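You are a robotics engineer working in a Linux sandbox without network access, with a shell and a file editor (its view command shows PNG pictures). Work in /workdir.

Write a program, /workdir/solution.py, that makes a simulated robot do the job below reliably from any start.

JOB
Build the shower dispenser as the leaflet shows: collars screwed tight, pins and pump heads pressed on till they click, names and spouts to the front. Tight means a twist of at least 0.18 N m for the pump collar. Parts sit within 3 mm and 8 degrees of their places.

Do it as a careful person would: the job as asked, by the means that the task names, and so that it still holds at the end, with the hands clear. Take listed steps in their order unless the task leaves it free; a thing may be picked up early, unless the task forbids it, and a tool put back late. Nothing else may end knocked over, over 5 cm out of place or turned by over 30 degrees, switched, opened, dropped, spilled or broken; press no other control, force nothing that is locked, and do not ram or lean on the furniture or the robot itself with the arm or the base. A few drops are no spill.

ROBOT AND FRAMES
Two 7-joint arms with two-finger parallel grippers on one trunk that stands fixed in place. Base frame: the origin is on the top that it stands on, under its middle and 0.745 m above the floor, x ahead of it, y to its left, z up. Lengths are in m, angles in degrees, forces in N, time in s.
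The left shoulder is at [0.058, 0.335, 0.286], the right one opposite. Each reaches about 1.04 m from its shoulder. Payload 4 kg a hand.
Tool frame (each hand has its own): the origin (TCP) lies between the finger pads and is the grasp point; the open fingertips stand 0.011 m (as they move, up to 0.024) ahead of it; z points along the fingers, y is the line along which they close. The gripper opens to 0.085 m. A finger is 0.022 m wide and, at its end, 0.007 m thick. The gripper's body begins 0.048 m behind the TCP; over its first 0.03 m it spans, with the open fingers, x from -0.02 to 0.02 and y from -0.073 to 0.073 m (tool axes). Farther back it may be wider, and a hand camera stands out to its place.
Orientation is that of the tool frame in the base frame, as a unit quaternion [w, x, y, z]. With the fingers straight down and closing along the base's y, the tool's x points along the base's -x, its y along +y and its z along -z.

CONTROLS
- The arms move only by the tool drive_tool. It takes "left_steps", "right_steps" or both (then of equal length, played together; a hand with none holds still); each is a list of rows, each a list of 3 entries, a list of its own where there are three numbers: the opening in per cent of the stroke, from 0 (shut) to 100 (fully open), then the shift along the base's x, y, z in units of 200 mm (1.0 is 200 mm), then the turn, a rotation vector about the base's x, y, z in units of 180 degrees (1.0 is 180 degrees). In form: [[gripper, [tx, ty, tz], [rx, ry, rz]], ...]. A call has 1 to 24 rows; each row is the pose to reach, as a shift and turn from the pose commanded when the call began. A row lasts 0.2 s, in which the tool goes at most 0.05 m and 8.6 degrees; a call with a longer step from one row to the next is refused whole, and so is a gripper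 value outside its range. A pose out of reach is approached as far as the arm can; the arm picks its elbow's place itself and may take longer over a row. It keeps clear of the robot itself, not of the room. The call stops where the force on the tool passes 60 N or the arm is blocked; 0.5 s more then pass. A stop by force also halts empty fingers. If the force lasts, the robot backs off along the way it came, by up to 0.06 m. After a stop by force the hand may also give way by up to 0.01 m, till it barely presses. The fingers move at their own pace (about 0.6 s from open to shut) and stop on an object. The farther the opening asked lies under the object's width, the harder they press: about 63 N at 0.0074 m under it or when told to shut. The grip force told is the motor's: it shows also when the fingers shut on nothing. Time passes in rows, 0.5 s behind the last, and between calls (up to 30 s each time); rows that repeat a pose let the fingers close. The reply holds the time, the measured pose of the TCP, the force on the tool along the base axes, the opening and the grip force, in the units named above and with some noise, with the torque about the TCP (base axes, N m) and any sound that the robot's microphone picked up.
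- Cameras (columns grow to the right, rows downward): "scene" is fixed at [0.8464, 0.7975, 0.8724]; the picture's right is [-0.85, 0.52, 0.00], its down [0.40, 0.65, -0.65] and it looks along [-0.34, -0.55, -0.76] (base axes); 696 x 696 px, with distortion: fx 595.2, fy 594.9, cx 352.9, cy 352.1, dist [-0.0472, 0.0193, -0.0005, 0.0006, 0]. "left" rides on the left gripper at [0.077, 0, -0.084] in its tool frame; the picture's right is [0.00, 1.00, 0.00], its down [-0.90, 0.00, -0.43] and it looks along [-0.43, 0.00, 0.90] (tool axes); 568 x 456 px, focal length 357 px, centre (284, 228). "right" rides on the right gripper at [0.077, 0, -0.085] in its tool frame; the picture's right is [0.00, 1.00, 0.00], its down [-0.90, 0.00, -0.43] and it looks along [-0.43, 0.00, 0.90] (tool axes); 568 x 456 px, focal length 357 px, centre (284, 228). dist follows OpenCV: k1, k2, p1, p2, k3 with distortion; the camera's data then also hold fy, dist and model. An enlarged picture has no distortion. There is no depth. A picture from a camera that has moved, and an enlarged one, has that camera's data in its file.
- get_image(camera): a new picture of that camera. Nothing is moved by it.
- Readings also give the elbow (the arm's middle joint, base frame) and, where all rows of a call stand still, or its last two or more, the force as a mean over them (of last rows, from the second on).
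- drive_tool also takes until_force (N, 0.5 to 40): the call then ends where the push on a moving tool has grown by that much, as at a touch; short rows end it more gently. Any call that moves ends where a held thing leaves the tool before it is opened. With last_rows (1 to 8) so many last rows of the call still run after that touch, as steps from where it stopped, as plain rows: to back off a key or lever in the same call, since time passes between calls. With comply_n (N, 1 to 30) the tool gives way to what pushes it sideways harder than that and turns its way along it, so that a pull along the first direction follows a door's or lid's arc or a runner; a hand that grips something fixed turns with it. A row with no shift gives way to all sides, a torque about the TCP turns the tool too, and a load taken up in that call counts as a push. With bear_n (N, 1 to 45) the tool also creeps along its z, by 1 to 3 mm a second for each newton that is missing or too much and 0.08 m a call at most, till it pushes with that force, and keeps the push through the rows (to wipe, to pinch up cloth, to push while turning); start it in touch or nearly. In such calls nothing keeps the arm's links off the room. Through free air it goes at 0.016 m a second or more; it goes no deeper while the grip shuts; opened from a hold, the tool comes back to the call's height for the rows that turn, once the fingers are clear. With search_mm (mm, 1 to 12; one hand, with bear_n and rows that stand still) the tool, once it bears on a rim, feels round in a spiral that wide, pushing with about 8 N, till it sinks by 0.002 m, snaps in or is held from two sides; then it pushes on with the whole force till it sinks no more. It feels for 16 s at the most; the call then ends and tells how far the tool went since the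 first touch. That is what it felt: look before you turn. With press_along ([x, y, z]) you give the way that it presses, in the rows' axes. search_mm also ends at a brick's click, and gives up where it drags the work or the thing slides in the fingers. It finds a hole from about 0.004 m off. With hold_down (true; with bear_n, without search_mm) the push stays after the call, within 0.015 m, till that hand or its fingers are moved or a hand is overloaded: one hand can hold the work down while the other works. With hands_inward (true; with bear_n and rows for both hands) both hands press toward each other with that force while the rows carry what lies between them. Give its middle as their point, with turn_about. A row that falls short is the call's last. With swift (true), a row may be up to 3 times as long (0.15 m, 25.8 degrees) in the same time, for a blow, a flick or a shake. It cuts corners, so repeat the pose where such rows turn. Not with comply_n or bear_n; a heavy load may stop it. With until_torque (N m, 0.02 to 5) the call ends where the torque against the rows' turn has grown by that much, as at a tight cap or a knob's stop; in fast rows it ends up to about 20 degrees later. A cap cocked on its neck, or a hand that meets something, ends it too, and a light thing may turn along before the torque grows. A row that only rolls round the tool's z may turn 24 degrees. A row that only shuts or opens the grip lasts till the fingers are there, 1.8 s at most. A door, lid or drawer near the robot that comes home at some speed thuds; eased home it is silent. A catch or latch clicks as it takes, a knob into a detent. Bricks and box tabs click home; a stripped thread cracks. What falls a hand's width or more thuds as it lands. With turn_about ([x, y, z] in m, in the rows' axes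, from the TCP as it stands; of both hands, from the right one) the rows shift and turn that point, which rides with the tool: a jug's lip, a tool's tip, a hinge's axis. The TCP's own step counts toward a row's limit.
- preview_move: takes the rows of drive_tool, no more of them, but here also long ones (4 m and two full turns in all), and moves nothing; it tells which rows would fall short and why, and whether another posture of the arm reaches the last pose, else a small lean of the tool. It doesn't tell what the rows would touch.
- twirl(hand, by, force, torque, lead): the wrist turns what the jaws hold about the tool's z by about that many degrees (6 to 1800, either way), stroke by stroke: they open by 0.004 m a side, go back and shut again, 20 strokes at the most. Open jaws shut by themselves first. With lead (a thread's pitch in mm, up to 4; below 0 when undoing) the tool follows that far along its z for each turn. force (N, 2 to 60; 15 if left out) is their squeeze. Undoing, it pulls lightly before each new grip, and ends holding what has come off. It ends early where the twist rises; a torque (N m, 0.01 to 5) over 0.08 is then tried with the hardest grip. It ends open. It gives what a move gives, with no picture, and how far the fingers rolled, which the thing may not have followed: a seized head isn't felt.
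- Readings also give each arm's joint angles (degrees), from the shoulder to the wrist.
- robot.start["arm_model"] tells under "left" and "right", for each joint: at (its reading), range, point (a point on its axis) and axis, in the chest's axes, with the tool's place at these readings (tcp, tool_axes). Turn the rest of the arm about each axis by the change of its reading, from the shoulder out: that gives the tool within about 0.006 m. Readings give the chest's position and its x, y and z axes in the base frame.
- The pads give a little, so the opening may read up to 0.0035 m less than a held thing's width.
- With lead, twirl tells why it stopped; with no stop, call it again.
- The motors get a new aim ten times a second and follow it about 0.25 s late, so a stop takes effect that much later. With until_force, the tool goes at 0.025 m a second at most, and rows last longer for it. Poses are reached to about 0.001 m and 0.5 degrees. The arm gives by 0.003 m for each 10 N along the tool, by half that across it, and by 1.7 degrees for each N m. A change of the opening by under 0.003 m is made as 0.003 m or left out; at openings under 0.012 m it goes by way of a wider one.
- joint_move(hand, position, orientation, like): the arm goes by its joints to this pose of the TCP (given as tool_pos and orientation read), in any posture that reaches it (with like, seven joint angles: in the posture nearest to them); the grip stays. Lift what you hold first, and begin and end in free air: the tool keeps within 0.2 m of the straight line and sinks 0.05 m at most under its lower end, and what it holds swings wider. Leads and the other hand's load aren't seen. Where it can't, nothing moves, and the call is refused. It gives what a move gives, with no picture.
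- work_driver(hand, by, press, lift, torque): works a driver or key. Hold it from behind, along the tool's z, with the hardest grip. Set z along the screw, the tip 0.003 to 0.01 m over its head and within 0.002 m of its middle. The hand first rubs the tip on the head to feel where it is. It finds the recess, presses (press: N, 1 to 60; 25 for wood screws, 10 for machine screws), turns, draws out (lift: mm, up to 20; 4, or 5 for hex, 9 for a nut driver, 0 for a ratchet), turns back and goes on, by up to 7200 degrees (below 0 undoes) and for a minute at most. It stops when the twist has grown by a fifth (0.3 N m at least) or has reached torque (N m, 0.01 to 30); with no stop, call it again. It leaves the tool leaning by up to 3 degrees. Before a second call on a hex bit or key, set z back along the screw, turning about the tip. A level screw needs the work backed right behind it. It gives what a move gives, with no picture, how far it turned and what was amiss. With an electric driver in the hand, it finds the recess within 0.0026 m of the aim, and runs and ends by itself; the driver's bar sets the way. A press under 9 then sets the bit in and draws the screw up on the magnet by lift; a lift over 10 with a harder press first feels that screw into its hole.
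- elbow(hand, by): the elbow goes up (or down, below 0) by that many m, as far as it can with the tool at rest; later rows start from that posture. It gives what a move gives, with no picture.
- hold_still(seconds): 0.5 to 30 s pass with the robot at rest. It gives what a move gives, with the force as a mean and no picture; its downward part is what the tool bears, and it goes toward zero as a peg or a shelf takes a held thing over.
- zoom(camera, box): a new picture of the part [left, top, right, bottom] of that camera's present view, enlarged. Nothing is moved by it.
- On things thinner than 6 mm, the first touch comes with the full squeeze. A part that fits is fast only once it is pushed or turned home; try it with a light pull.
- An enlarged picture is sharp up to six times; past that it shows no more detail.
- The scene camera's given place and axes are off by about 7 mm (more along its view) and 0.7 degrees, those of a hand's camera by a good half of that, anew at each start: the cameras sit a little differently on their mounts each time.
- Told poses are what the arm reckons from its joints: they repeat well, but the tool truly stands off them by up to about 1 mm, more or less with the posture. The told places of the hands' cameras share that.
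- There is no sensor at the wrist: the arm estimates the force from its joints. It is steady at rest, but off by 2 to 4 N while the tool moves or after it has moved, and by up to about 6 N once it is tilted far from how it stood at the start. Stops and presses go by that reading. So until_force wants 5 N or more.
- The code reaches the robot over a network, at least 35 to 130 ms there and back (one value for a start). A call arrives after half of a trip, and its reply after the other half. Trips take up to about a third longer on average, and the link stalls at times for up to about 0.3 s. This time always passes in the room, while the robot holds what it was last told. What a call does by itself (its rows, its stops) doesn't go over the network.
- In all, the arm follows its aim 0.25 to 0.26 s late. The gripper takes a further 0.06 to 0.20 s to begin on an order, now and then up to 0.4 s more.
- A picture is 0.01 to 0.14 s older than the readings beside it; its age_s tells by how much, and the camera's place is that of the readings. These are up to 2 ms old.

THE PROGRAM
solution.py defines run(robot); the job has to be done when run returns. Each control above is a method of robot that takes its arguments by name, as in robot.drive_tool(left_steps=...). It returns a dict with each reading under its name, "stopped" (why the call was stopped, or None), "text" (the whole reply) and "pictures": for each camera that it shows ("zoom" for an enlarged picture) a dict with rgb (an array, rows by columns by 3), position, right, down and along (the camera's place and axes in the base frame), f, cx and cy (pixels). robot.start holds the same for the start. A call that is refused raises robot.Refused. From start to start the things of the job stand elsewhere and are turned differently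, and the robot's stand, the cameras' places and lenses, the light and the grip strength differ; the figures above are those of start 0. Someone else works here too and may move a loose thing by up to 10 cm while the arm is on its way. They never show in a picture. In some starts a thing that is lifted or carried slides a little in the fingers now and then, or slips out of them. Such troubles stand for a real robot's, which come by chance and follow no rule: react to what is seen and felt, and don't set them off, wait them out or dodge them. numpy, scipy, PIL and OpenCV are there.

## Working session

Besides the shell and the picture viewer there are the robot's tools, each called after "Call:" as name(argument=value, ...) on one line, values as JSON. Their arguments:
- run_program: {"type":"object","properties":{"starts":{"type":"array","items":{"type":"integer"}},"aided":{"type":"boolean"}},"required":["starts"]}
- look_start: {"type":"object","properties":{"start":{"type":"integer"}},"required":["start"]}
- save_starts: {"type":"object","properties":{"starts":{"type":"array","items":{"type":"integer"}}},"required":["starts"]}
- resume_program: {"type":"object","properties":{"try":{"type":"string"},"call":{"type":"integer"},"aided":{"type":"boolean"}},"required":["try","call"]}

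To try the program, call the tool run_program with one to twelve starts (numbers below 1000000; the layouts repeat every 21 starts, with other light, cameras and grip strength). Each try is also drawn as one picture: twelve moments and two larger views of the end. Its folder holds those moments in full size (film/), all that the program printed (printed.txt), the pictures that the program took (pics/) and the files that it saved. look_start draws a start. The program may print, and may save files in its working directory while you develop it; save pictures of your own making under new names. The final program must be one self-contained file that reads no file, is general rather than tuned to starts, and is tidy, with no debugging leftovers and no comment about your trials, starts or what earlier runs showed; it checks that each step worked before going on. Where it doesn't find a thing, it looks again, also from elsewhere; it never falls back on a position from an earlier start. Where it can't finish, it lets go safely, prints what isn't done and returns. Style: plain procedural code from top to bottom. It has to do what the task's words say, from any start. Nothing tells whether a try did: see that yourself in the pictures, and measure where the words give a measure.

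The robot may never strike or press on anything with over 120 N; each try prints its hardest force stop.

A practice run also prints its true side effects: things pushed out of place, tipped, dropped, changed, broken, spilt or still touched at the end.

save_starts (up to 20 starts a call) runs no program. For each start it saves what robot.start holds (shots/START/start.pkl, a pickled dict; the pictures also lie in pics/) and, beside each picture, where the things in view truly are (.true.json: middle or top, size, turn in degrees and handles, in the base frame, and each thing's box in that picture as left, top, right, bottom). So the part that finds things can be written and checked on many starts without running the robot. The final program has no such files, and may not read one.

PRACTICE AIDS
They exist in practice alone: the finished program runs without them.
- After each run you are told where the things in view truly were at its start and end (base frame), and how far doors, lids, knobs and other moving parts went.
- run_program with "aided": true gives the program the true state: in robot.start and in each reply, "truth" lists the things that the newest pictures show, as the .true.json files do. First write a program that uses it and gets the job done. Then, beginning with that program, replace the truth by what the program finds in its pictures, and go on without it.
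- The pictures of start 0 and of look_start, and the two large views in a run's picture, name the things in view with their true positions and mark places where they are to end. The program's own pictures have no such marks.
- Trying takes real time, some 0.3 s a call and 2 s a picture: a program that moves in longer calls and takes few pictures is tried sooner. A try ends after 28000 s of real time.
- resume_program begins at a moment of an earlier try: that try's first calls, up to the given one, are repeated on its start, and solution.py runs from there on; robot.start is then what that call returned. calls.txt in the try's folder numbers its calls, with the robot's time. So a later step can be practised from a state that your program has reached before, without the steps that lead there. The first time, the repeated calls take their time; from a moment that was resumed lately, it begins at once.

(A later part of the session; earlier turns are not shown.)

```bash
cd /workdir; cat dev/p8_work.py
```

```text
# ---------------------------------------------------------------- picking up

def step_aside(hand):
    """Move the hand a little to the side for a second view, to the dispenser's front if it can. Tells whether there was room."""
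    start, world = ARMS[hand]['aim'], obstacles(hand)
    for x, y in ((60, 0), (40, 0), (-45, 0), (0, 45), (0, -45)):
        T = shift(*WORK[:3, :3] @ [x, y, 12]) @ start
        q = settle(hand, joints(hand)[None], T)[0]
        if len(postures(hand, T)[0]) and room(hand, q) > 8 and way_room(hand, joints(hand), q, hand_cloud(width(hand))[::3], world) > 8:
            return not glide(hand, T)
    return False


def locate(part, views, shifts, slack):
    """Fit a part freely to the views, from the best of the shifts from its noted pose. Gives how well it agrees, and the pose."""
    others, body, best = standing(part), part['body'], (0.0, None)
    scores = np.mean([scan(view, body, part['pose'], shifts, slack, others) for view in views], 0) - 0.004 / slack * np.linalg.norm(shifts * [1, 1, 0.2], axis=1)
    for _ in range(3):
        start = shifts[scores.argmax()]
        scores[np.linalg.norm(shifts - start, axis=1) < 4 * slack] = -1
        T = fit([(view, body) for view in views], shift(*start) @ part['pose'], (2, 2, 3, 3, 3, 4), slack * np.array([3, 2.4, 2]), others)[0]
        T = fit([(view, body) for view in views], T, (2, 2, 3, 3, 3, 4), (1, 0.7, 0.5, 0.4, 0.3), others)[0]
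        colour = 'paper' if part['colour'] == 'black' else part['colour']
        score = np.mean([agreement(view, body, colour, T, others)[0] for view in views])
        if score > best[0] + 0.02:
            best = score, T
    return best


def measure(part, hand):
    """Look from two sides at a part that is in the dispenser and note its pose. Tells whether it was seen there."""
    wide, views = snap(hand, around(BASE, WORK)), [snap(hand, around(part['body'], part['pose'], 15))]
    if step_aside(hand):
        views.append(snap(hand, around(part['body'], part['pose'], 15)))
    sight_base([wide] + views)
    near, heights = np.arange(-2, 2.1, 0.5), np.arange(-2, min(part['entry'], 30) + 3) - offset(part)[2]
    score, T = locate(part, views, lattice(near, near, heights), 0.5)
    if score < CERTAIN:
        far = lattice(range(-10, 11, 2), range(-44, 45, 2), heights[::2]) @ WORK[:3, :3].T
        score, T = max((score + 0.05, T), locate(part, views, far, 1.2), key=lambda found: found[0])
    log('measured', _s(T), score)
    if score > LIKELY:
        put_down(part, None, T, views[-1])
    return score > LIKELY


def inspect(part, hand):
    """Look at a part from where the hand stands and note how it lies. Tells whether it is where it was thought to be."""
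    way, core, score = part['rest'], where(part), 0.0
    if way:
        view, others = snap(hand, around(part['body'], part['pose'], 22)), standing(part)
        score, T = refine_anyhow(view, part, part['pose'], others) if way is part['anyhow'] else refine(view, part, way, part['pose'], others)
        if score < 0.86:
            score, way, T = max((score, way, T), recognise(part, view, core, 12), key=lambda found: found[0])
        log('inspected', score, _s(way), _s(T))
    else:
        here = ARMS[hand]['aim']
        seen = measure(part, hand)
        glide(hand, here)
        if seen:
            return True
    if score < CERTAIN:
        lose(part, core)
        if seek(part, snap(hand), np.vstack([tiles(core, 1), over_dispenser()]), max(score + 0.05, SURE), True) or score < DOUBTFUL:
            return False
    put_down(part, way, T, view)
    return True


def lose(part, near):
    part.update(pose=None, grip=None, lost_near=np.array([near[0], near[1], MAT_TOP]))


def review(part, hand):
    """Look at the loose things round a part, and search for those that are gone. Tells whether the hand has stayed where it was."""
    view, gone = snap(hand), []
    for other in PARTS:
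        way, T = other['rest'], other['pose']
        if other is not part and way and way is not other['anyhow'] and T is not None and np.linalg.norm(where(other) - where(part)) < 170:
            others = standing(other)
            if agreement(view, way['body'], 'paper', T, others)[1] > 0.75:
                score, T = refine(view, other, way, T, others)
                log('review', other['name'], score, gap(T, other['pose'])) if score < 0.75 else 0
                if score > CERTAIN:
                    put_down(other, way, T)
                elif score < 0.35 and not other['done']:
                    lose(other, where(other))
                    gone.append(other)
    gone = [other for other in gone if not seek(other, view, tiles(other['lost_near'], 1))]
    if gone:
        survey(gone)
    return not gone


def find(part):
    """Look for a part that is not where it was: with the scene camera, then from above."""
    lost = part['lost_near'] is not None
    survey([part], lost)
    stations = [apply(WORK, [50, y, 0]) for y in (0, -250, 250, -480, 480)]
    if lost:
        stations = sorted(stations + [part['lost_near']], key=lambda station: np.linalg.norm(station - part['lost_near']))
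    for (skip, least, anyhow), station in itertools.product(((0, SURE, lost), (4, DOUBTFUL, True)), stations):
        hand = part['pose'] is None and look_from(station, 380, skip)
        if hand:
            view = snap(hand)
            any(seek(part, view, spots, least, anyhow) for spots in regions(anyhow))
    return part['pose'] is not None


def open_to(hand, opening):
    if abs(opening - ARMS[hand]['opening']) > 2:
        set_opening(hand, opening)


def back_off(hand):
    """Draw the hand back along its fingers."""
    T = ARMS[hand]['aim']
    return glide(hand, T @ shift(0, 0, -20), 10) or glide(hand, T @ shift(0, 0, -HOVER))


def come_over(part):
    """Plan a part's next leg, and bring the hand over the part till a close look bears the plan out. Gives the leg, or None."""
    seen, leg, way, looks = False, None, None, 0
    for _ in range(16):
        if part['pose'] is None and not find(part):
            return None
        leg, way = plan(part, leg if way is part['rest'] else None), part['rest']
        if leg is None:
            hand = looks < 2 and look_from(where(part), 220, 3 * looks)
            if not hand:
                return None
            looks, seen = looks + 1, inspect(part, hand) and review(part, hand)
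            continue
        hand, hover = leg['hand'], part['pose'] @ leg['G'] @ shift(0, 0, -HOVER)
        far, turned = gap(tool(hand), hover)
        if seen and far < 15 and turned < 12:
            return leg
        open_to(hand, leg['opening'])
        arrived = use(hand) and travel(hand, hover)
        if not arrived:
            part['failed'] += [(hand, part['pose'] @ leg['G'])] * 3
        seen = arrived and inspect(part, hand) and review(part, hand)
    return None


def holding(part, leg):
    return max(leg['across'] - part['squeeze'], 0) + 1 < width(leg['hand']) < leg['across'] + 3.5


def still_there(part, hand):
    """Whether a last look from close by shows a part where it was noted."""
    way, others = part['rest'], standing(part)
    body, colour = (way['body'], colour_of(part, way)) if way else (part['body'], 'paper')
    view = snap(hand, around(part['body'], part['pose'], 15))
    T = fit([(view, body)], part['pose'], (1.5, 1.5, 1, 1, 1, 1.5), (1.5, 1, 0.7, 0.5), others)[0]
    score, shown = agreement(view, body, colour, T, others)
    log('last look', score, shown, gap(T, part['pose']))
    return score > 0.5 or shown < 0.15


def take(part, leg):
    """Grip a part and lift it. Tells whether the hand got hold of it."""
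    hand, hold = leg['hand'], part['pose'] @ leg['G']
    open_to(hand, leg['opening'])
    if not glide(hand, hold @ shift(0, 0, -30), 20, until_force=10) and (mishaps(part, hand, hold) > 4 or still_there(part, hand)):
        glide(hand, hold, 4.5, until_force=7)
    missed = apply(inverse(hold), tool(hand)[:3, 3])
    if missed[2] > -1.5:
        set_opening(hand, leg['across'] - part['squeeze'])
        if holding(part, leg):
            T, lift = ARMS[hand]['aim'], lift_height(part)
            part.update(grip=shift(-missed[0], 0, -missed[2]) @ inverse(leg['G']), pose=None)
            glide(hand, raised(T, 12), 6) or glide(hand, raised(T, lift), 25)
            return True
        set_opening(hand, leg['opening'])
    part['failed'].append((hand, hold))
    glide(hand, hold @ shift(0, 0, -HOVER), 15)
    return False


# ---------------------------------------------------------------- putting down

def held(part, view):
    return view['tool'] @ part['grip']


def look_in_hand(part, view):
    """See how a part sits in the fingers. Tells whether it is there."""
    body, axes, expected = part['body'], view['tool'], held(part, view)
    T = fit([(view, body)], expected, (1.5, 0.3, 0.5, 0.7, 1.5, 1), (1.5, 1.2, 0.8, 0.5, 0.3, 0.3), axes=axes)[0]
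    score = agreement(view, body, part['colour'], T)[0]
    if score < SURE or gap(T, expected)[0] > 1.5:
        reach = 8 + int(0.3 * np.abs(apply(part['grip'], corners(body))[:, 0]).max())
        shifts = lattice(range(-reach, reach + 1), [0], range(-10, 15)) @ axes[:3, :3].T
        pivot = axes @ shift(0, 0, 14)
        turned = [pivot @ turn('y', tilt) @ inverse(pivot) @ expected for tilt in range(-30, 31, 3)]
        scores = np.array([scan(view, body, U, shifts, 0.8) for U in turned]) - 0.04 / reach * np.linalg.norm(shifts, axis=1)
        for row in np.argsort(-scores.max(1))[:4]:
            U = shift(*shifts[scores[row].argmax()]) @ turned[row]
            U = fit([(view, body)], U, (3, 0.3, 3, 0.7, 4, 1), (1.5, 1.2, 0.8, 0.5, 0.3, 0.3), axes=axes)[0]
            agrees = agreement(view, body, part['colour'], U)[0] - 0.03
            if agrees > score:
                score, T = agrees, U
    if score > 0.4:
        part['grip'] = inverse(axes) @ T
    return score > 0.4


def sight_base(views, in_hand=()):
    """Note the pose of the dispenser, with all that sits in it, as a hand's camera sees it from where it stands."""
    others = [thing for thing in standing() if thing is not FIXED['base']] + list(in_hand)
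    level, shifts = levelled(WORK), 0.5 * lattice(range(-7, 8), range(-7, 8), [0])
    scores = np.mean([scan(view, BASE, level, shifts, 0.5, others) for view in views], 0) - 0.01 * np.linalg.norm(shifts, axis=1)
    T = fit([(view, BASE) for view in views], shift(*shifts[scores.argmax()]) @ level, (3, 3, 1.5, 0.15, 0.15, 1), (1.2, 1, 0.8, 0.6, 0.5, 0.4), others)[0]
    for part in PARTS:
        if part['pose'] is not None and part['rest'] is None:
            part['pose'] = T @ inverse(WORK) @ part['pose']
    set_base(T)


def sight_place(part, hand):
    """Look at a held part and at its place. Gives how the place is shifted by the part under it, or None if the held part is not seen."""
    below, mouth = part['onto'], raised(WORK @ part['place'], min(part['entry'], 30))
    wide = snap(hand, around(BASE, WORK))
    close = snap(hand, np.vstack([around(part['body'], tool(hand) @ part['grip']), around(part['body'], mouth)]))
    if not look_in_hand(part, close):
        return None
    in_hand = [(part['body']['solids'], held(part, close))]
    sight_base([wide, close], in_hand)
    if not below:
        return np.eye(4)
    others, top = standing(below) + in_hand, [0, 0, below['body']['hi'][2]]
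    T = align(close, below['body'], below['pose'], 0.3, others=others)
    below['pose'] = fit([(close, below['body'])], T, (2, 2, 0.1, 0.2, 0.2, 0.5), (1, 0.7, 0.5, 0.4, 0.3), others)[0]
    return shift(*(apply(below['pose'], top) - apply(WORK @ below['place'], top))[:2], 0)


def as_it_hangs(part, world):
    """Goals on the mat for a held part, with the fingers straight down however it may sit in them."""
    for spot, yaw in itertools.product(free_spots(world), range(0, 360, 60)):
        T = turn('z', yaw) @ DOWN @ part['grip']
        under = np.r_[apply(T, part['core'])[:2], placed(part_cloud(part), [T])[:, 2].min()]
        yield dict(pose=shift(*spot - under) @ T, way=part['anyhow'], entry=10, drop=30)


def choose_goal(part, leg, keep=True):
    """Keep a leg's goal if the part can go there as it now sits in the fingers, or else choose another. Tells whether there is one."""
    PLANNED.clear()
    world, G = surroundings(part), inverse(part['grip'])
    home = goals_at(part, WORK @ part['place']) * (keep and not leg['goal']['way'])
    stops = (goal for T, way in stopovers(part, world) for goal in goals_at(part, T, way))
    for goals in ([leg['goal']] * keep, home, stops, as_it_hangs(part, world)):
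        best = np.inf
        for goal in sorted(goals, key=lambda goal: (goal['pose'] @ G)[2, 2]):
            lean = angle((goal['pose'] @ G)[:3, 2], [0, 0, -1])
            if lean < 77 and lean / 20 + 0.5 < best:
                cost, height = landing(part, leg['hand'], G, leg['across'], goal, world)
                if cost + lean / 20 < best:
                    best, choice = cost + lean / 20, dict(goal=goal, height=height)
        if best < np.inf:
            leg.update(choice)
            return True
    return False


def feel_round(hand):
    """Feel round for the way in, from where a held part bears on a rim."""
    drive(hand, [ARMS[hand]['aim']] * 2, bear_n=10, search_mm=3, press_along=[0, 0, -1])
    ARMS[hand]['aim'] = tool(hand)


def push_home(hand, most):
    """Push straight down from a touch, harder and harder up to most newtons. Tells whether a click was heard."""
    start, clicks = tool(hand), STATE['clicks']
    for _ in range(16):
        lacking = most - STATE['reply'][hand + '_ft_force'][2]
        if lacking < 0 or STATE['clicks'] > clicks or tool(hand)[2, 3] < start[2, 3] - 18:
            break
        drift = (tool(hand) - start)[:2, 3]
        if glide(hand, shift(*-0.6 * drift, -np.clip(0.3 * lacking, 1.5, 4)) @ ARMS[hand]['aim']):
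            break
    glide(hand, frame(np.r_[start[:2, 3], tool(hand)[2, 3]], start[:3, :3]))
    return STATE['clicks'] > clicks


def lower(part, leg, T, attempt):
    """Lower a held part till the tool is at T or the part stops. Tells whether it may be let go there."""
    hand, goal = leg['hand'], leg['goal']
    if glide(hand, raised(T, goal['entry'] + 6), 5, until_force=7) and tool(hand)[2, 3] > T[2, 3] + goal['entry'] + 8:
        return False
    glide(hand, raised(T, leg['height']), 4, until_force=7)
    if not goal['way'] and holding(part, leg):
        if tool(hand)[2, 3] - T[2, 3] > goal['drop'] + 1 + 5 * part['clicks'] * (not attempt):
            feel_round(hand)
        if part['clicks'] and tool(hand)[2, 3] - T[2, 3] < part['entry'] - 4 * (part['kind'] == 'pin') + 1:
            part['fast'] = push_home(hand, 50 if T[2, 2] < -0.95 else 14)
    short = tool(hand)[2, 3] - T[2, 3]
    log('short', short)
    if short < leg['height'] - 1 and not part['clicks']:
        glide(hand, raised(ARMS[hand]['aim'], leg['height'] - short))
    return part['fast'] or holding(part, leg) and short < (leg['height'] + 10 if goal['way'] else goal['drop'] + 1)


def let_go(part, leg):
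    set_opening(leg['hand'], leg['across'] + LET_GO)
    near = tool(leg['hand'])[:3, 3]
    back_off(leg['hand'])
    lose(part, near)


def put(part, leg):
    """Carry a held part to its leg's goal, or else to a stopover, and let it go there. Tells whether that was done."""
    hand, tries = leg['hand'], 0
    for _ in range(10):
        goal = leg['goal']
        arrived = holding(part, leg) and travel(hand, raised(goal['pose'] @ inverse(part['grip']), goal['entry'] + 30), part)
        if not holding(part, leg):
            return False
        if arrived and not goal['way']:
            error = sight_place(part, hand)
        else:
            error = np.eye(4) if look_in_hand(part, snap(hand, around(part['body'], tool(hand) @ part['grip'], 15))) else None
        if not choose_goal(part, leg, tries < 4):
            return False
        if arrived and (error is not None or goal['way']) and leg['goal'] is goal:
            there = goal['pose'] if goal['way'] else error @ goal['pose']
            T = there @ inverse(part['grip'])
            if lower(part, leg, T, tries):
                let_go(part, leg)
                if goal['way'] is not part['anyhow']:
                    put_down(part, goal['way'], there)
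                return True
            glide(hand, raised(T, goal['entry'] + 30), 15)
            if goal['way']:
                FIXED['unknown thing %d' % len(FIXED)] = [rod(25, 0, 25)], shift(*apply(there, part['core'])[:2], MAT_TOP)
        tries = 0 if tries == 4 else tries + 1
    return False


# ---------------------------------------------------------------- checking and fastening

def offset(part):
    """How far a part is off its place, in the work frame."""
    return apply(inverse(WORK) @ part['pose'], part['core']) - apply(part['place'], part['core'])


def askew(part):
    """By how many degrees a part is turned or tilted from its place."""
    T = inverse(WORK) @ part['pose']
    turned = abs(wrap(heading(T[:, 0]) * part['turns'])) / max(part['turns'], 1)
    return max(turned, angle(T[:3, 2], [0, 0, 1]))


def come_upright(part, tips, opening):
    """Bring a hand with its fingers straight down over a part in the dispenser, and look at the part.

    Gives the hand and the pose that has the fingertips on the part's axis at the height tips over the mat, or None.
    """
    world, options = surroundings(part), []
    for hand, yaw in itertools.product(HANDS, range(0, 360, 30)):
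        T = WORK @ shift(*part['place'][:2, 3], tips + fingertip(opening)) @ turn('z', yaw) @ DOWN
        if hand_room(T, opening - 2, opening, world) > 0.5:
            cost = max(arm_cost(raised(T, up), hand, world) for up in (0, HOVER))
            options.append((cost + (hand != STATE['busy']) + gap(tool(hand), T)[1] / 200, hand, T))
    for cost, hand, T in sorted(options, key=lambda option: option[0])[:3]:
        open_to(hand, opening)
        if cost < np.inf and use(hand) and travel(hand, raised(T, HOVER)) and measure(part, hand):
            top = apply(part['pose'], [0, 0, part['body']['hi'][2]])
            T = frame(np.r_[top[:2], WORK[2, 3] + tips + fingertip(opening)], T[:3, :3])
            glide(hand, raised(T, HOVER - 15))
            return hand, T
    return None


def press(part):
    """Press a pin or a head home with the shut fingertips."""
    stance = come_upright(part, part['place'][2, 3] + part['body']['hi'][2], 0)
    if stance:
        hand, T = stance
        glide(hand, raised(T, offset(part)[2] + 8), 15)
        glide(hand, raised(T, -3), 4, until_force=7)
        part['fast'] = push_home(hand, 52) or tool(hand)[2, 3] < T[2, 3] + 1.5
        back_off(hand)


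TWIST, LEAST_TWIST = 0.3, 0.23
PITCH = 3.0
SWEEP = 120


def roll_to(hand, place, wrist):
    """Roll the upright tool till its last joint stands at the angle wrist, and bring it to the place."""
    start, by = ARMS[hand]['aim'], wrist - ARMS[hand]['sense'][6] * joints(hand)[6]
    count = int(abs(by) / 7) + 1
    shares = (np.arange(count) + 1) / count
    upright = (turn('z', heading(start[:, 0]) + 180) @ DOWN)[:3, :3]
    drive(hand, [frame(start[:3, 3] + k * (place - start[:3, 3]), upright) @ turn('z', k * by) for k in shares])


def tighten(part):
    """Screw a collar down till the twist has risen to TWIST, in strokes that keep the wrist far from its limits."""
    stance = come_upright(part, 108.7, 42)
    if stance:
        hand, T = stance
        high = offset(part)[2]
        roll_to(hand, ARMS[hand]['aim'][:3, 3], -SWEEP / 2)
        if not glide(hand, raised(frame(T[:3, 3], ARMS[hand]['aim'][:3, :3]), np.clip(high - 3, 0, 4)), 8, until_force=10):
            for _ in range(13):
                stopped = command('twirl', hand=hand, by=SWEEP, force=20, torque=TWIST, lead=PITCH)['stopped']
                ARMS[hand].update(aim=tool(hand), opening=width(hand))
                log('stroke', joints(hand), six(inverse(WORK) @ tool(hand)))
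                if stopped:
                    slips_at = re.search(r'about ([0-9.]+) N m', stopped)
                    part['fast'] = 'torque asked' in stopped or bool(slips_at) and float(slips_at[1]) >= LEAST_TWIST
                    break
                high -= PITCH * SWEEP / 360
                roll_to(hand, raised(T, np.clip(high - 3, 0, 4))[:3, 3], -SWEEP / 2)
        back_off(hand)
```

```bash
cd /workdir; cat dev/p9_run.py dev/p7_plan.py
```

```text
# ---------------------------------------------------------------- the job

def seated(part):
    """Whether a part sits in its place, or as far in as it goes before it is pressed or screwed home."""
    aside, high = np.linalg.norm(offset(part)[:2]), offset(part)[2]
    return aside < 2.7 and askew(part) < 6 and high < 2.7 + (part['rests_at'] + 6) * bool(part['rests_at']) * (not part['fast'])


def bring(part, leg):
    """Take a part along a leg of its way. Tells whether that has put it into the dispenser."""
    if not take(part, leg):
        return False
    if put(part, leg):
        return not leg['goal']['way']
    hand = leg['hand']
    if holding(part, leg):
        glide(hand, raised(ARMS[hand]['aim'], 25 - tool(hand)[2, 3]), 4, until_force=6)
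        let_go(part, leg)
    lose(part, tool(hand)[:3, 3])
    return False


def make_room(part):
    """Put aside the nearest loose part that hems a part in. Tells whether there was one that could be taken."""
    cloud = placed(part_cloud(part), [part['pose']])
    loose = [p for p in PARTS if p is not part and not p['done'] and p['pose'] is not None and not p['rest']['holder']]
    for apart, other in sorted(((clearance(cloud, [(p['body']['solids'], p['pose'])], 70.0), p) for p in loose), key=lambda pair: pair[0]):
        leg = apart < 70 and come_over(other)
        if leg:
            bring(other, leg)
            return True
    return False


def fit_part(part):
    """Bring a part to its place, fasten it and check it. Tells whether it is done."""
    for _ in range(16):
        leg = come_over(part)
        if leg is None and (part['pose'] is None or not make_room(part)):
            return False
        if leg is None or not bring(part, leg):
            continue
        seen = part['kind'] == 'collar' or measure(part, leg['hand'])
        for _ in range(3):
            if seen and seated(part) and part['rests_at'] and not part['fast']:
                (press if part['clicks'] else tighten)(part)
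                seen = measure(part, STATE['busy'])
        if seen and seated(part) and (part['fast'] or not part['rests_at']):
            return True
        if part['fast']:
            return False
    return False


def get_ready(robot):
    """Raise the arms, set the cameras right and find the dispenser and the parts. Tells whether that worked."""
    STATE.update(robot=robot, reply=robot.start, steady=False, busy='left', clicks=0)
    read_arms(robot.start)
    LENSES.update({name: as_view(picture, name) for name, picture in robot.start['pictures'].items()})
    PARTS[:] = kit()
    for hand in HANDS:
        glide(hand, raised(tool(hand), 430 - tool(hand)[2, 3]))
    for hand in HANDS:
        park(hand)
        calibrate(hand)
    if not find_workplace():
        return False
    survey(PARTS)
    for part in PARTS:
        if part['pose'] is None:
            find(part)
    tubes = [dict(new_part('empty tube', 'tube', 'wood'), done=True) for part in PARTS if part['kind'] == 'pin' and not part['holder']]
    PARTS.extend(tubes)
    survey(tubes)
    return True


def run(robot):
    try:
        if get_ready(robot):
            for part in PARTS:
                part['done'] = part['done'] or fit_part(part)
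                if not part['done']:
                    break
    except robot.Refused as trouble:
        print('Stopped:', trouble)
    for hand in HANDS:
        park(hand)
    missing = [part['name'] for part in PARTS if not part['done']]
    print('Not done: ' + ', '.join(missing) if missing else 'The dispenser is built.')
# ---------------------------------------------------------------- planning

HOVER = 70.0
LET_GO = 4.5
PAD_SPOTS = ((0, 99, 0), (0, 2.5, 1.5), (7, 4, 1.2), (-7, 4, 1.2), (9.5, 1.3, 3), (-9.5, 1.3, 3))
PARKED_ARM = [rod(55, 0, 720)]
GRASPS = {}
PLANNED = {}


def grasps(part):
    """All the ways to hold a part: the tool's poses and the fingertips' corners in the part's frame, the widths and the costs."""
    if part['kind'] not in GRASPS:
        rows = []
        for (point, line, across, depth), flip, tilt, (aside, deepest, extra) in itertools.product(part['grips'], (0, 180), range(-180, 180, 15), PAD_SPOTS):
            G = shift(*point) @ line @ turn('z', flip) @ DOWN @ turn('y', tilt) @ shift(aside, 0, min(depth, deepest) - fingertip(across))
            tips = apply(G, lattice((-11, 11), (-across / 2, across / 2), [fingertip(across)]))
            out_of_view = 1.2 * (apply(inverse(G), corners(part['body']))[:, 0].max() > 80)
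            rows.append((G, tips, across, extra + out_of_view + np.linalg.norm(point - part['core']) / 25 + across / 30))
        GRASPS[part['kind']] = [np.array(column) for column in zip(*rows)]
    return GRASPS[part['kind']]


def once(function, T, *arguments):
    """Work a thing out for a tool pose only once while a plan is made."""
    key = (function, (T[:3].round(2) + 0.0).tobytes()) + tuple(a for a in arguments if isinstance(a, (str, float)))
    if key not in PLANNED:
        PLANNED[key] = function(T, *arguments)
    return PLANNED[key]


def hand_room(T, across, opening, world):
    """The least room for a hand that comes to T along its fingers and closes there from opening to across."""
    there = np.vstack([hand_cloud(opening), hand_cloud(across + 2)[::2]])
    least = clearance(placed(there, [T]), world, 5.0)
    if least < 0:
        return least
    return min(least, clearance(placed(hand_cloud(opening)[::2], [T @ shift(0, 0, -back) for back in (12, 35, HOVER)]), world, 5.0))


def way_in(T, across, world):
    """How wide to open for a grasp, and what the lack of room costs; None where there is no room."""
    options = []
    for spare in (16, 10, 6):
        least = hand_room(T, across, across + spare, world)
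        if least > 0.35:
            options.append((1.5 / (0.5 + least) + 8 / spare, across + spare))
        if least > 0.9 or least < -6:
            break
    return min(options, default=None)


def release_height(T, across, drop, world):
    """How far over the pose T the hand has room to let go; None where that is more than drop."""
    height = 0.0
    while height <= drop:
        least = hand_room(raised(T, height), across, across + LET_GO, world)
        if least > 0.45:
            return height
        height += max(0.8 - least, 0.7)
    return None


def arm_cost(T, hand, world):
    """What the easiest posture costs in which the arm reaches T and keeps clear."""
    other = [(PARKED_ARM, shift(*ARMS[HANDS[hand == 'left']]['shoulder'][:2], 0))]
    for q, cost in itertools.islice(zip(*postures(hand, T)), 8):
        if clearance(arm_cloud(hand, q), world + other, 1.0) > 0:
            return cost + 0.3 * np.abs(q - joints(hand)).max() / 90
    return np.inf


def lift_height(part):
    """How far a part has to rise to be clear of its holder, of the dispenser and of its neighbours."""
    cloud, world = part_cloud(part), surroundings(part)
    return next((up for up in range(25, 130, 10) if clearance(placed(cloud, [raised(part['pose'], up)]), world) > 8), 25)


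def goals_at(part, T, way=None):
    """The poses that leave a part the same as at T; way is how it lies there, None in its place."""
    limits = dict(entry=10, drop=2.0, lean=77) if way else {key: part[key] for key in ('entry', 'drop', 'lean')}
    return [dict(limits, pose=T @ turn('z', yaw), way=way) for yaw in np.arange(0, 360, 360 / (part['turns'] or 12))]


def landing(part, hand, G, across, goal, world):
    """What it costs to put a part that is held by G at a goal, and how high over it to let go."""
    T = goal['pose'] @ G
    height = once(release_height, T, float(across), float(goal['drop']), world)
    if height is None:
        return np.inf, None
    return height / 8 + max(once(arm_cost, raised(T, up), hand, world) for up in (0, goal['entry'] + 35)), height


def mishaps(part, hand, hold):
    """What a grasp costs for being like those that the hand has tried in vain."""
    gaps = [gap(hold, T) for h, T in part['failed'] if h == hand]
    return sum(8 * max(1 - far / 80 - turned / 60, 0) for far, turned in gaps)


def best_leg(part, T, lift, goals, world, bound=np.inf):
    """The cheapest way, under the bound, to take a part that lies at T to one of the goals; None if there is none."""
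    G, tips, across, price = grasps(part)
    upward = T[2, :3] @ G[:, :3, :3]
    usable = np.flatnonzero((upward[:, 2] < -0.22) & (np.abs(upward[:, 1]) < 0.6)
                            & (apply(T, tips)[..., 2].min(1) > support(apply(T, part['core'])) + 0.3))
    ends = np.array([goal['pose'][2, :3] for goal in goals]) @ G[usable, :3, :3]
    leans = [np.degrees(np.arccos(np.clip(-z, -1, 1))) for z in (upward[usable, 2:], ends[..., 2])]
    plain = price[usable, None] + sum(lean / 20 + (lean / 45) ** 2 for lean in leans)
    plain[(leans[1] > goals[0]['lean']) | (np.abs(ends[..., 1]) > 0.15)] = np.inf
    best, with_part = None, world + [(part['body']['solids'], T)]
    for row, column in zip(*np.unravel_index(np.argsort(plain, axis=None), plain.shape)):
        i, goal = usable[row], goals[column]
        if plain[row, column] + 0.8 >= bound:
            break
        hold = T @ G[i]
        opening = once(way_in, hold, float(across[i]), with_part)
        for hand in HANDS * (opening is not None):
            cost = plain[row, column] + opening[0] + (hand != STATE['busy']) + mishaps(part, hand, hold)
            if cost < bound:
                cost += max(once(arm_cost, pose, hand, world) for pose in (hold, hold @ shift(0, 0, -HOVER), raised(hold, lift)))
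            if cost < bound:
                more, height = landing(part, hand, G[i], across[i], goal, world)
                if cost + more < bound:
                    bound = cost + more
                    best = dict(cost=bound, hand=hand, G=G[i], across=across[i], opening=opening[1], goal=goal, height=height)
    return best


def free_spots(world, count=2):
    """Places on the mat that have the most room round them."""
    spots = apply(FIXED['mat'][1], lattice(range(-20, 170, 25), range(-330, 331, 30), [0]))
    things = [thing for thing in world if thing is not FIXED['mat'] and thing is not TABLE]
    worth = np.array([clearance(np.column_stack([p + [[0, 0, 5], [0, 0, 40]], [0, 0]]), things, 95.0) for p in spots])
    worth -= 0.04 * np.linalg.norm(spots - WORK[:3, 3], axis=1)
    chosen = []
    for _ in range(count):
        chosen.append(spots[worth.argmax()])
        worth[np.linalg.norm(spots - chosen[-1], axis=1) < 130] = -1e3
    return chosen


def stopovers(part, world):
    """Poses on the mat in which a part could be put down on its way, each with its way of lying."""
    cloud, things = part_cloud(part), [thing for thing in world if thing is not FIXED['mat'] and thing is not TABLE]
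    for spot, way in itertools.product(free_spots(world), part['rests']):
        if not way['holder']:
            core = apply(way['pose'], part['core'])
            for yaw in headings(part, way)[::4]:
                T = shift(*spot) @ turn('z', yaw + heading(WORK[:, 0])) @ shift(-core[0], -core[1], 0) @ way['pose']
                points = placed(cloud, [T])
                if clearance(points, things) > 6 and all(support(p) for p in points[::40, :3]):
                    yield T, way


def due(part):
    """Whether a part is the next in the leaflet's order."""
    return part is next(p for p in PARTS if not p['done'])


def plan(part, earlier=None):
    """The next leg of a part's way: straight to its place, or else to a stopover from which it can go on.

    A part whose turn has not come goes to a stopover. The stopover of an earlier plan is kept while it serves.
    """
    PLANNED.clear()
    world, home, lift = surroundings(part), goals_at(part, WORK @ part['place']), lift_height(part)
    if earlier and earlier['goal']['way']:
        best = best_leg(part, part['pose'], lift, goals_at(part, earlier['goal']['pose'], earlier['goal']['way']), world, earlier['cost'] + 3)
        if best:
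            return best
    best = best_leg(part, part['pose'], lift, home, world) if due(part) else None
    bound = best['cost'] - 8 if best else np.inf
    for T, way in stopovers(part, world) if bound > 8 else ():
        first = best_leg(part, part['pose'], lift, goals_at(part, T, way), world, bound - 3)
        if first:
            second = best_leg(part, T, 25, home, world, min(bound - first['cost'], 30))
            cost = first['cost'] + (second['cost'] if second else 40 + angle(T[:3, 2], [0, 0, 1]) / 3)
            if cost < bound:
                best, bound = first, cost - 1.2
    return best
```

```bash
cd /workdir; cat dev/p0_head.py dev/p1_geom.py dev/p2_parts.py
```

```text
"""Builds the shower dispenser as its leaflet shows. Lengths are in mm and angles in degrees."""
import itertools
import re

import cv2
import numpy as np
from scipy.spatial.transform import Rotation

# ---------------------------------------------------------------- frames

def unit(v):
    v = np.asarray(v, float)
    return v / np.maximum(np.linalg.norm(v, axis=-1, keepdims=True), 1e-12)


def frame(p=(0, 0, 0), rot=None):
    T = np.eye(4)
    T[:3, 3] = p
    if rot is not None:
        T[:3, :3] = rot
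    return T


def shift(x, y, z):
    return frame((x, y, z))


def turn(axis, degrees):
    axis = np.eye(3)['xyz'.index(axis)] if isinstance(axis, str) else unit(axis)
    return frame(rot=cv2.Rodrigues(axis * np.radians(degrees))[0])


def inverse(T):
    return frame(-T[:3, :3].T @ T[:3, 3], T[:3, :3].T)


def apply(T, points):
    return np.asarray(points, float) @ T[:3, :3].T + T[:3, 3]


def rotvec(rot):
    return Rotation.from_matrix(rot[:3, :3]).as_rotvec()


def angle(a, b):
    return float(np.degrees(np.arccos(np.clip(unit(a) @ unit(b), -1, 1))))


def heading(v):
    return float(np.degrees(np.arctan2(v[1], v[0])))


def wrap(degrees):
    return (degrees + 180) % 360 - 180


def nudge(T, twist):
    """Shift T and turn it about its own origin; both are given in the outer frame."""
    return frame(T[:3, 3] + twist[:3], cv2.Rodrigues(np.asarray(twist[3:6], float))[0] @ T[:3, :3])


def between(A, B, share):
    return nudge(A, share * np.r_[B[:3, 3] - A[:3, 3], rotvec(B[:3, :3] @ A[:3, :3].T)])


def raised(T, height):
    return shift(0, 0, height) @ T


def gap(A, B):
    """Distance in mm and angle in degrees between two frames."""
    return float(np.linalg.norm(A[:3, 3] - B[:3, 3])), float(np.degrees(np.linalg.norm(rotvec(A[:3, :3] @ B[:3, :3].T))))


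# ---------------------------------------------------------------- solids

def box(x0, x1, y0, y1, z0, z1, fillet=0.0, cut=False, edges=True):
    lo, hi = np.minimum([x0, y0, z0], [x1, y1, z1]), np.maximum([x0, y0, z0], [x1, y1, z1])
    return dict(round=False, lo=lo.astype(float), hi=hi.astype(float), fillet=fillet, cut=cut, edges=edges)


def rod(r, z0, z1, x=0.0, y=0.0, fillet=0.0, cut=False, edges=True):
    return dict(box(x - r, x + r, y - r, y + r, z0, z1, fillet, cut, edges), round=True)


HULLS = {}


def bounds(solids):
    """The box round a list of solids."""
    if id(solids) not in HULLS:
        whole = [s for s in solids if not s['cut']]
        lo, hi = np.min([s['lo'] for s in whole], 0), np.max([s['hi'] for s in whole], 0)
        HULLS[id(solids)] = dict(box(lo[0], hi[0], lo[1], hi[1], lo[2], hi[2]), of=solids)
    return HULLS[id(solids)]


def lattice(*steps):
    return np.array(list(itertools.product(*steps)), float)


CUBE = lattice((0, 1), (0, 1), (0, 1))


def corners(solid, margin=0.0):
    return solid['lo'] - margin + CUBE * (solid['hi'] - solid['lo'] + 2 * margin)


def depth_in(solid, points):
    """How deep the points lie in a solid (below zero: outside)."""
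    half = (solid['hi'] - solid['lo']) / 2
    d = np.abs(points - (solid['hi'] + solid['lo']) / 2)
    if solid['round']:
        q = np.stack([np.hypot(d[..., 0], d[..., 1]) - half[0], d[..., 2] - half[2]], -1)
    else:
        q = d - half
    return -np.linalg.norm(np.maximum(q, 0), axis=-1) - np.minimum(q.max(-1), 0)


def filled(solids, points):
    inside = np.zeros(len(points), bool)
    for s in solids:
        hit = depth_in(s, points) > 0
        inside = inside & ~hit if s['cut'] else inside | hit
    return inside


def ray_span(solid, origin, rays, margin):
    """Where the rays origin + t * ray enter and leave a solid that is shrunk by margin."""
    lo, hi = solid['lo'] + margin, solid['hi'] - margin
    safe = np.where(np.abs(rays) < 1e-9, 1e-9, rays)
    a, b = (lo - origin) / safe, (hi - origin) / safe
    near, far = np.minimum(a, b), np.maximum(a, b)
    if not solid['round']:
        return near.max(1), far.min(1)
    o, d = origin[:2] - (lo[:2] + hi[:2]) / 2, safe[:, :2]
    dd, od = (d * d).sum(1), d @ o
    root = od ** 2 - dd * (o @ o - ((hi[0] - lo[0]) / 2) ** 2)
    reach = np.sqrt(np.maximum(root, 0))
    enter, leave = np.maximum((-od - reach) / dd, near[:, 2]), np.minimum((-od + reach) / dd, far[:, 2])
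    return enter, np.where(root > 0, leave, enter - 1)


def hidden(solids, eye, points, margin=0.25):
    """Which points the solids hide from the eye; all in the solids' frame."""
    rays = points - eye
    cuts = [ray_span(s, eye, rays, -abs(margin)) for s in solids if s['cut']]
    out = np.zeros(len(points), bool)
    for s in solids:
        if not s['cut']:
            enter, leave = ray_span(s, eye, rays, margin + (0.42 * s['fillet'] if margin > 0 else 0))
            leave = np.minimum(leave, 1)
            for a, b in cuts + cuts[::-1]:
                enter = np.where((a <= enter) & (b > enter), b, enter)
            out |= (enter < leave) & (leave > 0)
    return out


def shape(solids, step=2.0, keep=None):
    """Solids with samples of their edges: place, tangent, the normals of both faces, and radius."""
    rows, eye = [], np.eye(3)

    def add(points, tangent, n1, n2, radius, side=0):
        columns = [np.broadcast_to(v, points.shape) for v in (points, tangent, n1, n2)]
        rows.append(np.column_stack(columns + [np.full(len(points), radius), np.full(len(points), side)]))

    def spread(a, b):
        n = max(int((b - a) / step + 0.37), 1)
        return a + (b - a) * (np.arange(n) + 0.5) / n

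    for s in solids:
        if not s['edges']:
            continue
        middle, half, f = (s['lo'] + s['hi']) / 2, (s['hi'] - s['lo']) / 2, s['fillet']
        sign = -1 if s['cut'] else 1
        if s['round']:
            phi = np.linspace(0, 2 * np.pi, max(int(6.3 * half[0] / step + 0.37), 16), endpoint=False)
            out = np.column_stack([np.cos(phi), np.sin(phi), 0 * phi])
            for end in (-1, 1):
                add(middle + out * (half[0] - f) + eye[2] * end * (half[2] - f), np.cross(eye[2], out), out * sign, eye[2] * end, f)
                if not s['cut']:
                    add(middle + np.outer(spread(f - half[2], half[2] - f), eye[2]), eye[2], eye[0], eye[1], half[0], end)
            continue
        for k in range(3):
            i, j = (k + 1) % 3, (k + 2) % 3
            for a in (-1, 1):
                for b in (-1, 1):
                    corner = middle + eye[i] * a * (half[i] - f) + eye[j] * b * (half[j] - f)
                    flip = [sign if axis != 2 else 1 for axis in (i, j)]
                    add(corner + np.outer(spread(f - half[k], half[k] - f), eye[k]), eye[k], eye[i] * a * flip[0], eye[j] * b * flip[1], f)
    rows = np.vstack(rows)
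    P, n1, n2, radius, side = rows[:, :3], rows[:, 6:9], rows[:, 9:12], rows[:, 12:13], rows[:, 13]
    corner = P + radius * (n1 + n2)
    quarters = [filled(solids, corner + 0.2 * (a * n1 + b * n2)) for a, b in ((-1, -1), (-1, 1), (1, -1), (1, 1))]
    real = (side != 0) | (quarters[0] & ~quarters[1] & ~quarters[2] & ~quarters[3])
    if keep is not None:
        real &= keep(P)
    rows = rows[real]
    lo, hi = bounds(solids)['lo'], bounds(solids)['hi']
    return dict(solids=solids, P=rows[:, :3], T=rows[:, 3:6], n1=rows[:, 6:9], n2=rows[:, 9:12], radius=rows[:, 12], side=rows[:, 13],
                own=np.ones(len(rows), bool), lo=lo, hi=hi, core=(lo + hi) / 2)


def skin(solids, step):
    """Points all over the faces of the solids."""
    points = []
    for s in solids:
        if not s['cut']:
            half = (s['hi'] - s['lo']) / 2
            u = np.stack(np.meshgrid(*[np.linspace(-1, 1, int(2 * h / step) + 2) for h in half]), -1).reshape(-1, 3)
            u = u[np.abs(u).max(1) == 1]
            if s['round']:
                u[:, :2] = unit(u[:, :2]) * np.abs(u[:, :2]).max(1, keepdims=True)
            points.append(s['lo'] + half * (1 + u))
    return np.vstack(points)
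# ---------------------------------------------------------------- the kit
# The work frame lies on the mat under the middle pocket: x points to the dispenser's front, y along its bar.

MAT_TOP = 12.0
POCKETS = {'green': -62.0, 'orange': 0.0, 'blue': 62.0}
SIDES = (-1, 1)
DOWN = turn('y', 180)

MAT = shape([box(-75, 215, -385, 385, -MAT_TOP, 0)], 12)
BASE = shape(
    [box(-28.8, 85.7, -111.8, 111.8, 0, 5.6), box(34.9, 86, -95, 95, 5.6, 11), box(37.6, 83.5, -91.2, 91.2, 5.6, 11, cut=True),
     box(23, 27, -111.8, 111.8, 5.6, 33.8), box(-28.8, -23, -111.8, 111.8, 5.6, 51.7)]
    + [s for k in SIDES for s in (box(-23, 23, k * 85, k * 111.8, 5.6, 69.5), rod(9.8, 69.5, 88.8, 0, k * 100), box(-23, 23, k * 23, k * 39, 5.6, 33.6),
                                  rod(4.4, 87.6, 88.8, 0, k * 100, cut=True), rod(3.4, 86, 87.6, 0, k * 100, cut=True))]
    + [s for k in SIDES for y in POCKETS.values() for s in (box(27, 35.8, y + k * 22.8, y + k * 25.9, 5.6, 25.8),
                                                            box(33.2, 35.8, y + k * 19.8, y + k * 22.8, 5.6, 25.8))])
STOPS = [box(x, x + 26, k * 96, k * 121, 0, 8) for x in (-38, 69) for k in SIDES] + [box(-28.8, 85.7, -111.8, 111.8, -12, 5.6)]
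LEAFLET = shape([box(-5, 0, -210, 210, 0, 297)]
                + [box(-1, 0, y + 1, y + 100, z + 1, z + 86, cut=True) for y in (-202, -101, 0, 101) for z in (8, 95, 182)], 8)
LEANING = turn('y', -30)
TRUNK = [rod(55, 0, 100), box(-130, 45, -35, 35, 50, 105), rod(28, 100, 1200, -20)]


def rest(pose, holder=(), by_holder=False):
    """A way for a part to lie: its pose over the surface, the wooden holder under it in the part's frame, and whether that is the plainer to see."""
    return dict(pose=pose, holder=list(holder), by_holder=by_holder)


def kind(solids, core, turns, rests, grips, step, keep=None, **facts):
    """core is a point in the part's bulk; turns tells how many turns about z leave it the same, 0 for a round part.

    A grip is a point between the pads, a turn that takes y to the closing line, the width, and how far the fingertips reach past the point.
    Among the facts: entry is how far over its place the part begins to be guided, drop how far over it it may be let go,
    and lean how far the tool may lean as it puts the part in; a part that clicks or is screwed stops at rests_at till then.
    """
    body = dict(shape(solids, step, keep), core=np.array(core, float))
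    for way in rests:
        way['body'] = both = shape(solids + [s for s in way['holder'] if s['edges']], step, keep)
        depth = np.max([depth_in(s, both['P'] + both['radius'][:, None] * both['n1']) for s in solids], 0)
        both.update(dict(own=depth < -3) if way['by_holder'] else dict(own=depth > -0.05, core=body['core']))
    return dict({'squeeze': 8, 'rests_at': 0, 'clicks': False, **facts}, body=body, core=body['core'], size=float(np.linalg.norm(body['hi'] - body['lo'])),
                turns=turns, rests=rests, anyhow=dict(rest(None), body=body), grips=grips)


def lying(height, tilt=90, axis='y'):
    return rest(shift(0, 0, height) @ turn(axis, tilt))


UPRIGHT = np.eye(4)
ALONG_X, ALONG_Y, ALONG_Z = turn('z', 90), np.eye(4), turn('x', 90)
ALL_ROUND = [turn('z', yaw) for yaw in range(0, 180, 30)]
LABEL_ROWS = [19, 21, 23]
PIN_TUBE = [rod(6.5, -23, 0)]
KINDS = dict(
    trough=kind([box(-22, 22, -90, 90, 0, 3)]
                + [s for k in SIDES for s in (box(k * 19, k * 22, -90, 90, 3, 16), box(-19, 19, k * 87, k * 90, 3, 16))],
                (0, 0, 8), 2, [rest(UPRIGHT), lying(16, 180), lying(22)],
                [((k * 20.5, y, 12), ALONG_X, 3, 4) for y in (12, -12, 35, -35, 60, -60) for k in SIDES], 3, entry=6, drop=3, lean=16),
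    grid=kind([box(-18, 18, -86, 86, 15, 21)] + [box(k * 15, k * 18, -86, 86, 0, 15) for k in SIDES]
              + [box(-15, 15, k * y - 2.8, k * y + 2.8, 15, 21, cut=True) for y in (23.3, 70, 79.3) for k in SIDES],
              (0, 0, 15), 2, [rest(UPRIGHT), lying(21, 180), lying(18)],
              [((0, y, 16), ALONG_X, 36, 4) for y in (0, 20, -20, 42, -42, 62, -62)], 3, entry=13, drop=9, lean=16),
    plate=kind([box(-2.5, 2.5, -22, 22, 0, 30, 0.8)], (0, 0, 18), 1,
               [rest(UPRIGHT, [box(i * 2.9, i * 8, k * 11, k * 19, 0, 9, edges=False) for i in SIDES for k in SIDES]), lying(2.5)],
               [((0, 0, 25), ALONG_X, 5, 4), ((0, 0, 24), ALONG_Y, 44, 4), ((0, 0, 15), ALONG_Z, 30, 4)], 1.2, entry=22, drop=8, lean=76),
    bottle=kind([box(-22, 22, -22, 22, 0, 82, 2.5), rod(11, 82, 103.2), rod(7.5, 102, 103.2, cut=True)], (0, 0, 45), 4, [rest(UPRIGHT), lying(22)],
                [((0, 0, z), line, 44, 12) for z in (68, 52) for line in (ALONG_X, ALONG_Y)], 2, lambda P: (np.hypot(P[:, 0], P[:, 1]) > 14) | (P[:, 2] > 88),
                entry=64, drop=3, lean=46, squeeze=5),
    bar=kind([box(-17.9, 17.9, -111.9, 111.9, 0, 5.9)] + [rod(13.4, 4.9, 5.9, 0, y, cut=True) for y in POCKETS.values()]
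             + [rod(4.5, 4.9, 5.9, 0, k * 100, cut=True) for k in SIDES], (0, 0, 3), 2,
             [rest(shift(0, 0, 10), [box(i * 10, i * 23, k * 70, k * 95, -10, 3, edges=False) for i in SIDES for k in SIDES]), rest(UPRIGHT)],
             [((0, y, 3), ALONG_X, 36, 3.5) for y in (0, 31, -31)], 2.5, entry=22, drop=4, lean=16),
    pin=kind([rod(7.5, 0, 11), rod(6, 11, 12.5), rod(3, -20, 0, fillet=1)], (0, 0, 6), 0,
             [rest(shift(0, 0, 23), PIN_TUBE), lying(7.5), lying(12.5, 180)],
             [((0, 0, z), line, across, 4.5) for z, across in ((6, 15), (8, 15), (-12, 6)) for line in ALL_ROUND] + [((0, 0, -3.7), ALONG_Z, 32.5, 4.5)],
             1, entry=21, drop=10, lean=61, rests_at=7, clicks=True),
    pump=kind([rod(10.5, 0, 1.3), rod(6, 1.3, 20, fillet=0.8), rod(3.5, 20, 31, fillet=1), rod(7, -29, 0), rod(2.5, -96, -29)], (0, 0, 10), 0,
              [rest(shift(0, 0, 98), [rod(11.1, -98, 0)], True), lying(10.5, 85.2)],
              [((0, 0, z), line, across, 8) for z, across in ((12, 12), (-15, 14)) for line in ALL_ROUND], 1.5, entry=96, drop=12, lean=61),
    collar=kind([rod(14.5, 0, 19), rod(13.3, 19, 20), rod(6.4, 17, 20, cut=True), rod(11.8, 0, 17, cut=True)], (0, 0, 12), 0, [rest(UPRIGHT), lying(20, 180), lying(14.5)],
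                [((0, 0, 11), line, 29, 7) for line in ALL_ROUND] + [((0, 0, 10), ALONG_Z, 20, 7)], 1.2, entry=46, drop=10, lean=61, rests_at=7),
    head=kind([rod(12, 0, 10), rod(13, 10, 18.3, fillet=2.5), box(0, 50, -3.4, 3.4, 12.3, 16.8, 1)], (0, 0, 11), 1,
              [rest(UPRIGHT), lying(18.3, 180), lying(13, 90, 'x'), lying(13, -90, 'x')],
              [((0, 0, 11), turn('z', yaw), 26, 7) for yaw in (0, 30, -30)] + [((0, 0, 9.2), ALONG_Z, 18.3, 7)], 1.2, entry=11, drop=8, lean=61, rests_at=7, clicks=True),
    tube=kind([rod(6.5, 0, 23), rod(3.6, 21, 23, cut=True)], (0, 0, 12), 0, [rest(UPRIGHT)], [], 1))


def new_part(name, kind_name, colour, place=None, onto=None):
    return dict(KINDS[kind_name], name=name, kind=kind_name, colour=colour, place=place, onto=onto,
                pose=None, rest=None, holder=None, grip=None, lost_near=None, fast=False, done=False, failed=[])


def kit():
    """The parts in the leaflet's order, each with its place in the work frame and the part that it goes onto."""
    trough = new_part('drip trough', 'trough', 'white', shift(60.4, 0, 6))
    parts = [trough, new_part('drip grid', 'grid', 'black', shift(60.4, 0, 9), trough)]
    parts += [new_part(c + ' name plate', 'plate', c, shift(30.05, y, 12)) for c, y in POCKETS.items()]
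    row = [new_part(c + ' bottle', 'bottle', c, shift(0, y, 6)) for c, y in POCKETS.items()]
    parts += row + [new_part('locking bar', 'bar', 'black', shift(0, 0, 89))]
    parts += [new_part(name + ' pin', 'pin', 'red', shift(0, y, 95)) for name, y in (('first', -100), ('second', 100))]
    for name, colour, z in (('pump', 'white', 111.3), ('collar', 'chrome', 95), ('head', 'black', 132)):
        layer = [new_part('%s of the %s bottle' % (name, c), name, colour, shift(0, POCKETS[c], z), onto) for c, onto in zip(POCKETS, row)]
        parts, row = parts + layer, layer if name == 'pump' else row
    return parts


# ---------------------------------------------------------------- the gripper

MOUNT = frame((76.75, 0, -85), Rotation.from_euler('zyx', [90, -25.5, 0], degrees=True).as_matrix())
STROKE = 85.0


def fingertip(opening):
    """How far the fingertips stand ahead of the tool point."""
    return float(np.sqrt(57.15 ** 2 - (opening / 2 - 6) ** 2) - 33.1)


def fingers(opening):
    g, tip = opening / 2, fingertip(opening)
    return [s for k in SIDES for s in (
        box(-11, 11, k * g, k * (g + 6.7), tip - 37.5, tip), box(-7.5, 7.5, k * (g + 6.7), k * (g + 12.7), tip - 38, tip - 7),
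        box(-19.5, 19.5, k * g, k * (g + 14), tip - 58, tip - 38), box(-14, 14, k * (g + 14), k * (g + 31), tip - 60, tip - 40),
        box(-19.5, 19.5, 0, k * max(g + 31, 62), -100, max(tip - 58, -48)))]


HAND = [rod(39, -170, -98), box(-55, -30, -14, 14, -122, -83), box(35, 99, -14, 14, -122, -83), box(35, 79, -47, 47, -168, -139)]


def pads(opening):
    """The finger pads without their rounded corners and their hidden backs."""
    g, tip = opening / 2 + 0.05, fingertip(opening)
    return shape([box(-11, 11, k * g, k * (g + 6.6), tip - 37.5, tip) for k in SIDES], 1.0,
                 lambda P: ~((P[:, 2] > tip - 4) & (np.abs(P[:, 0]) > 7)) & ~((np.abs(P[:, 1]) > g + 2) & (P[:, 0] < 10) & (P[:, 2] < tip - 1)))
```

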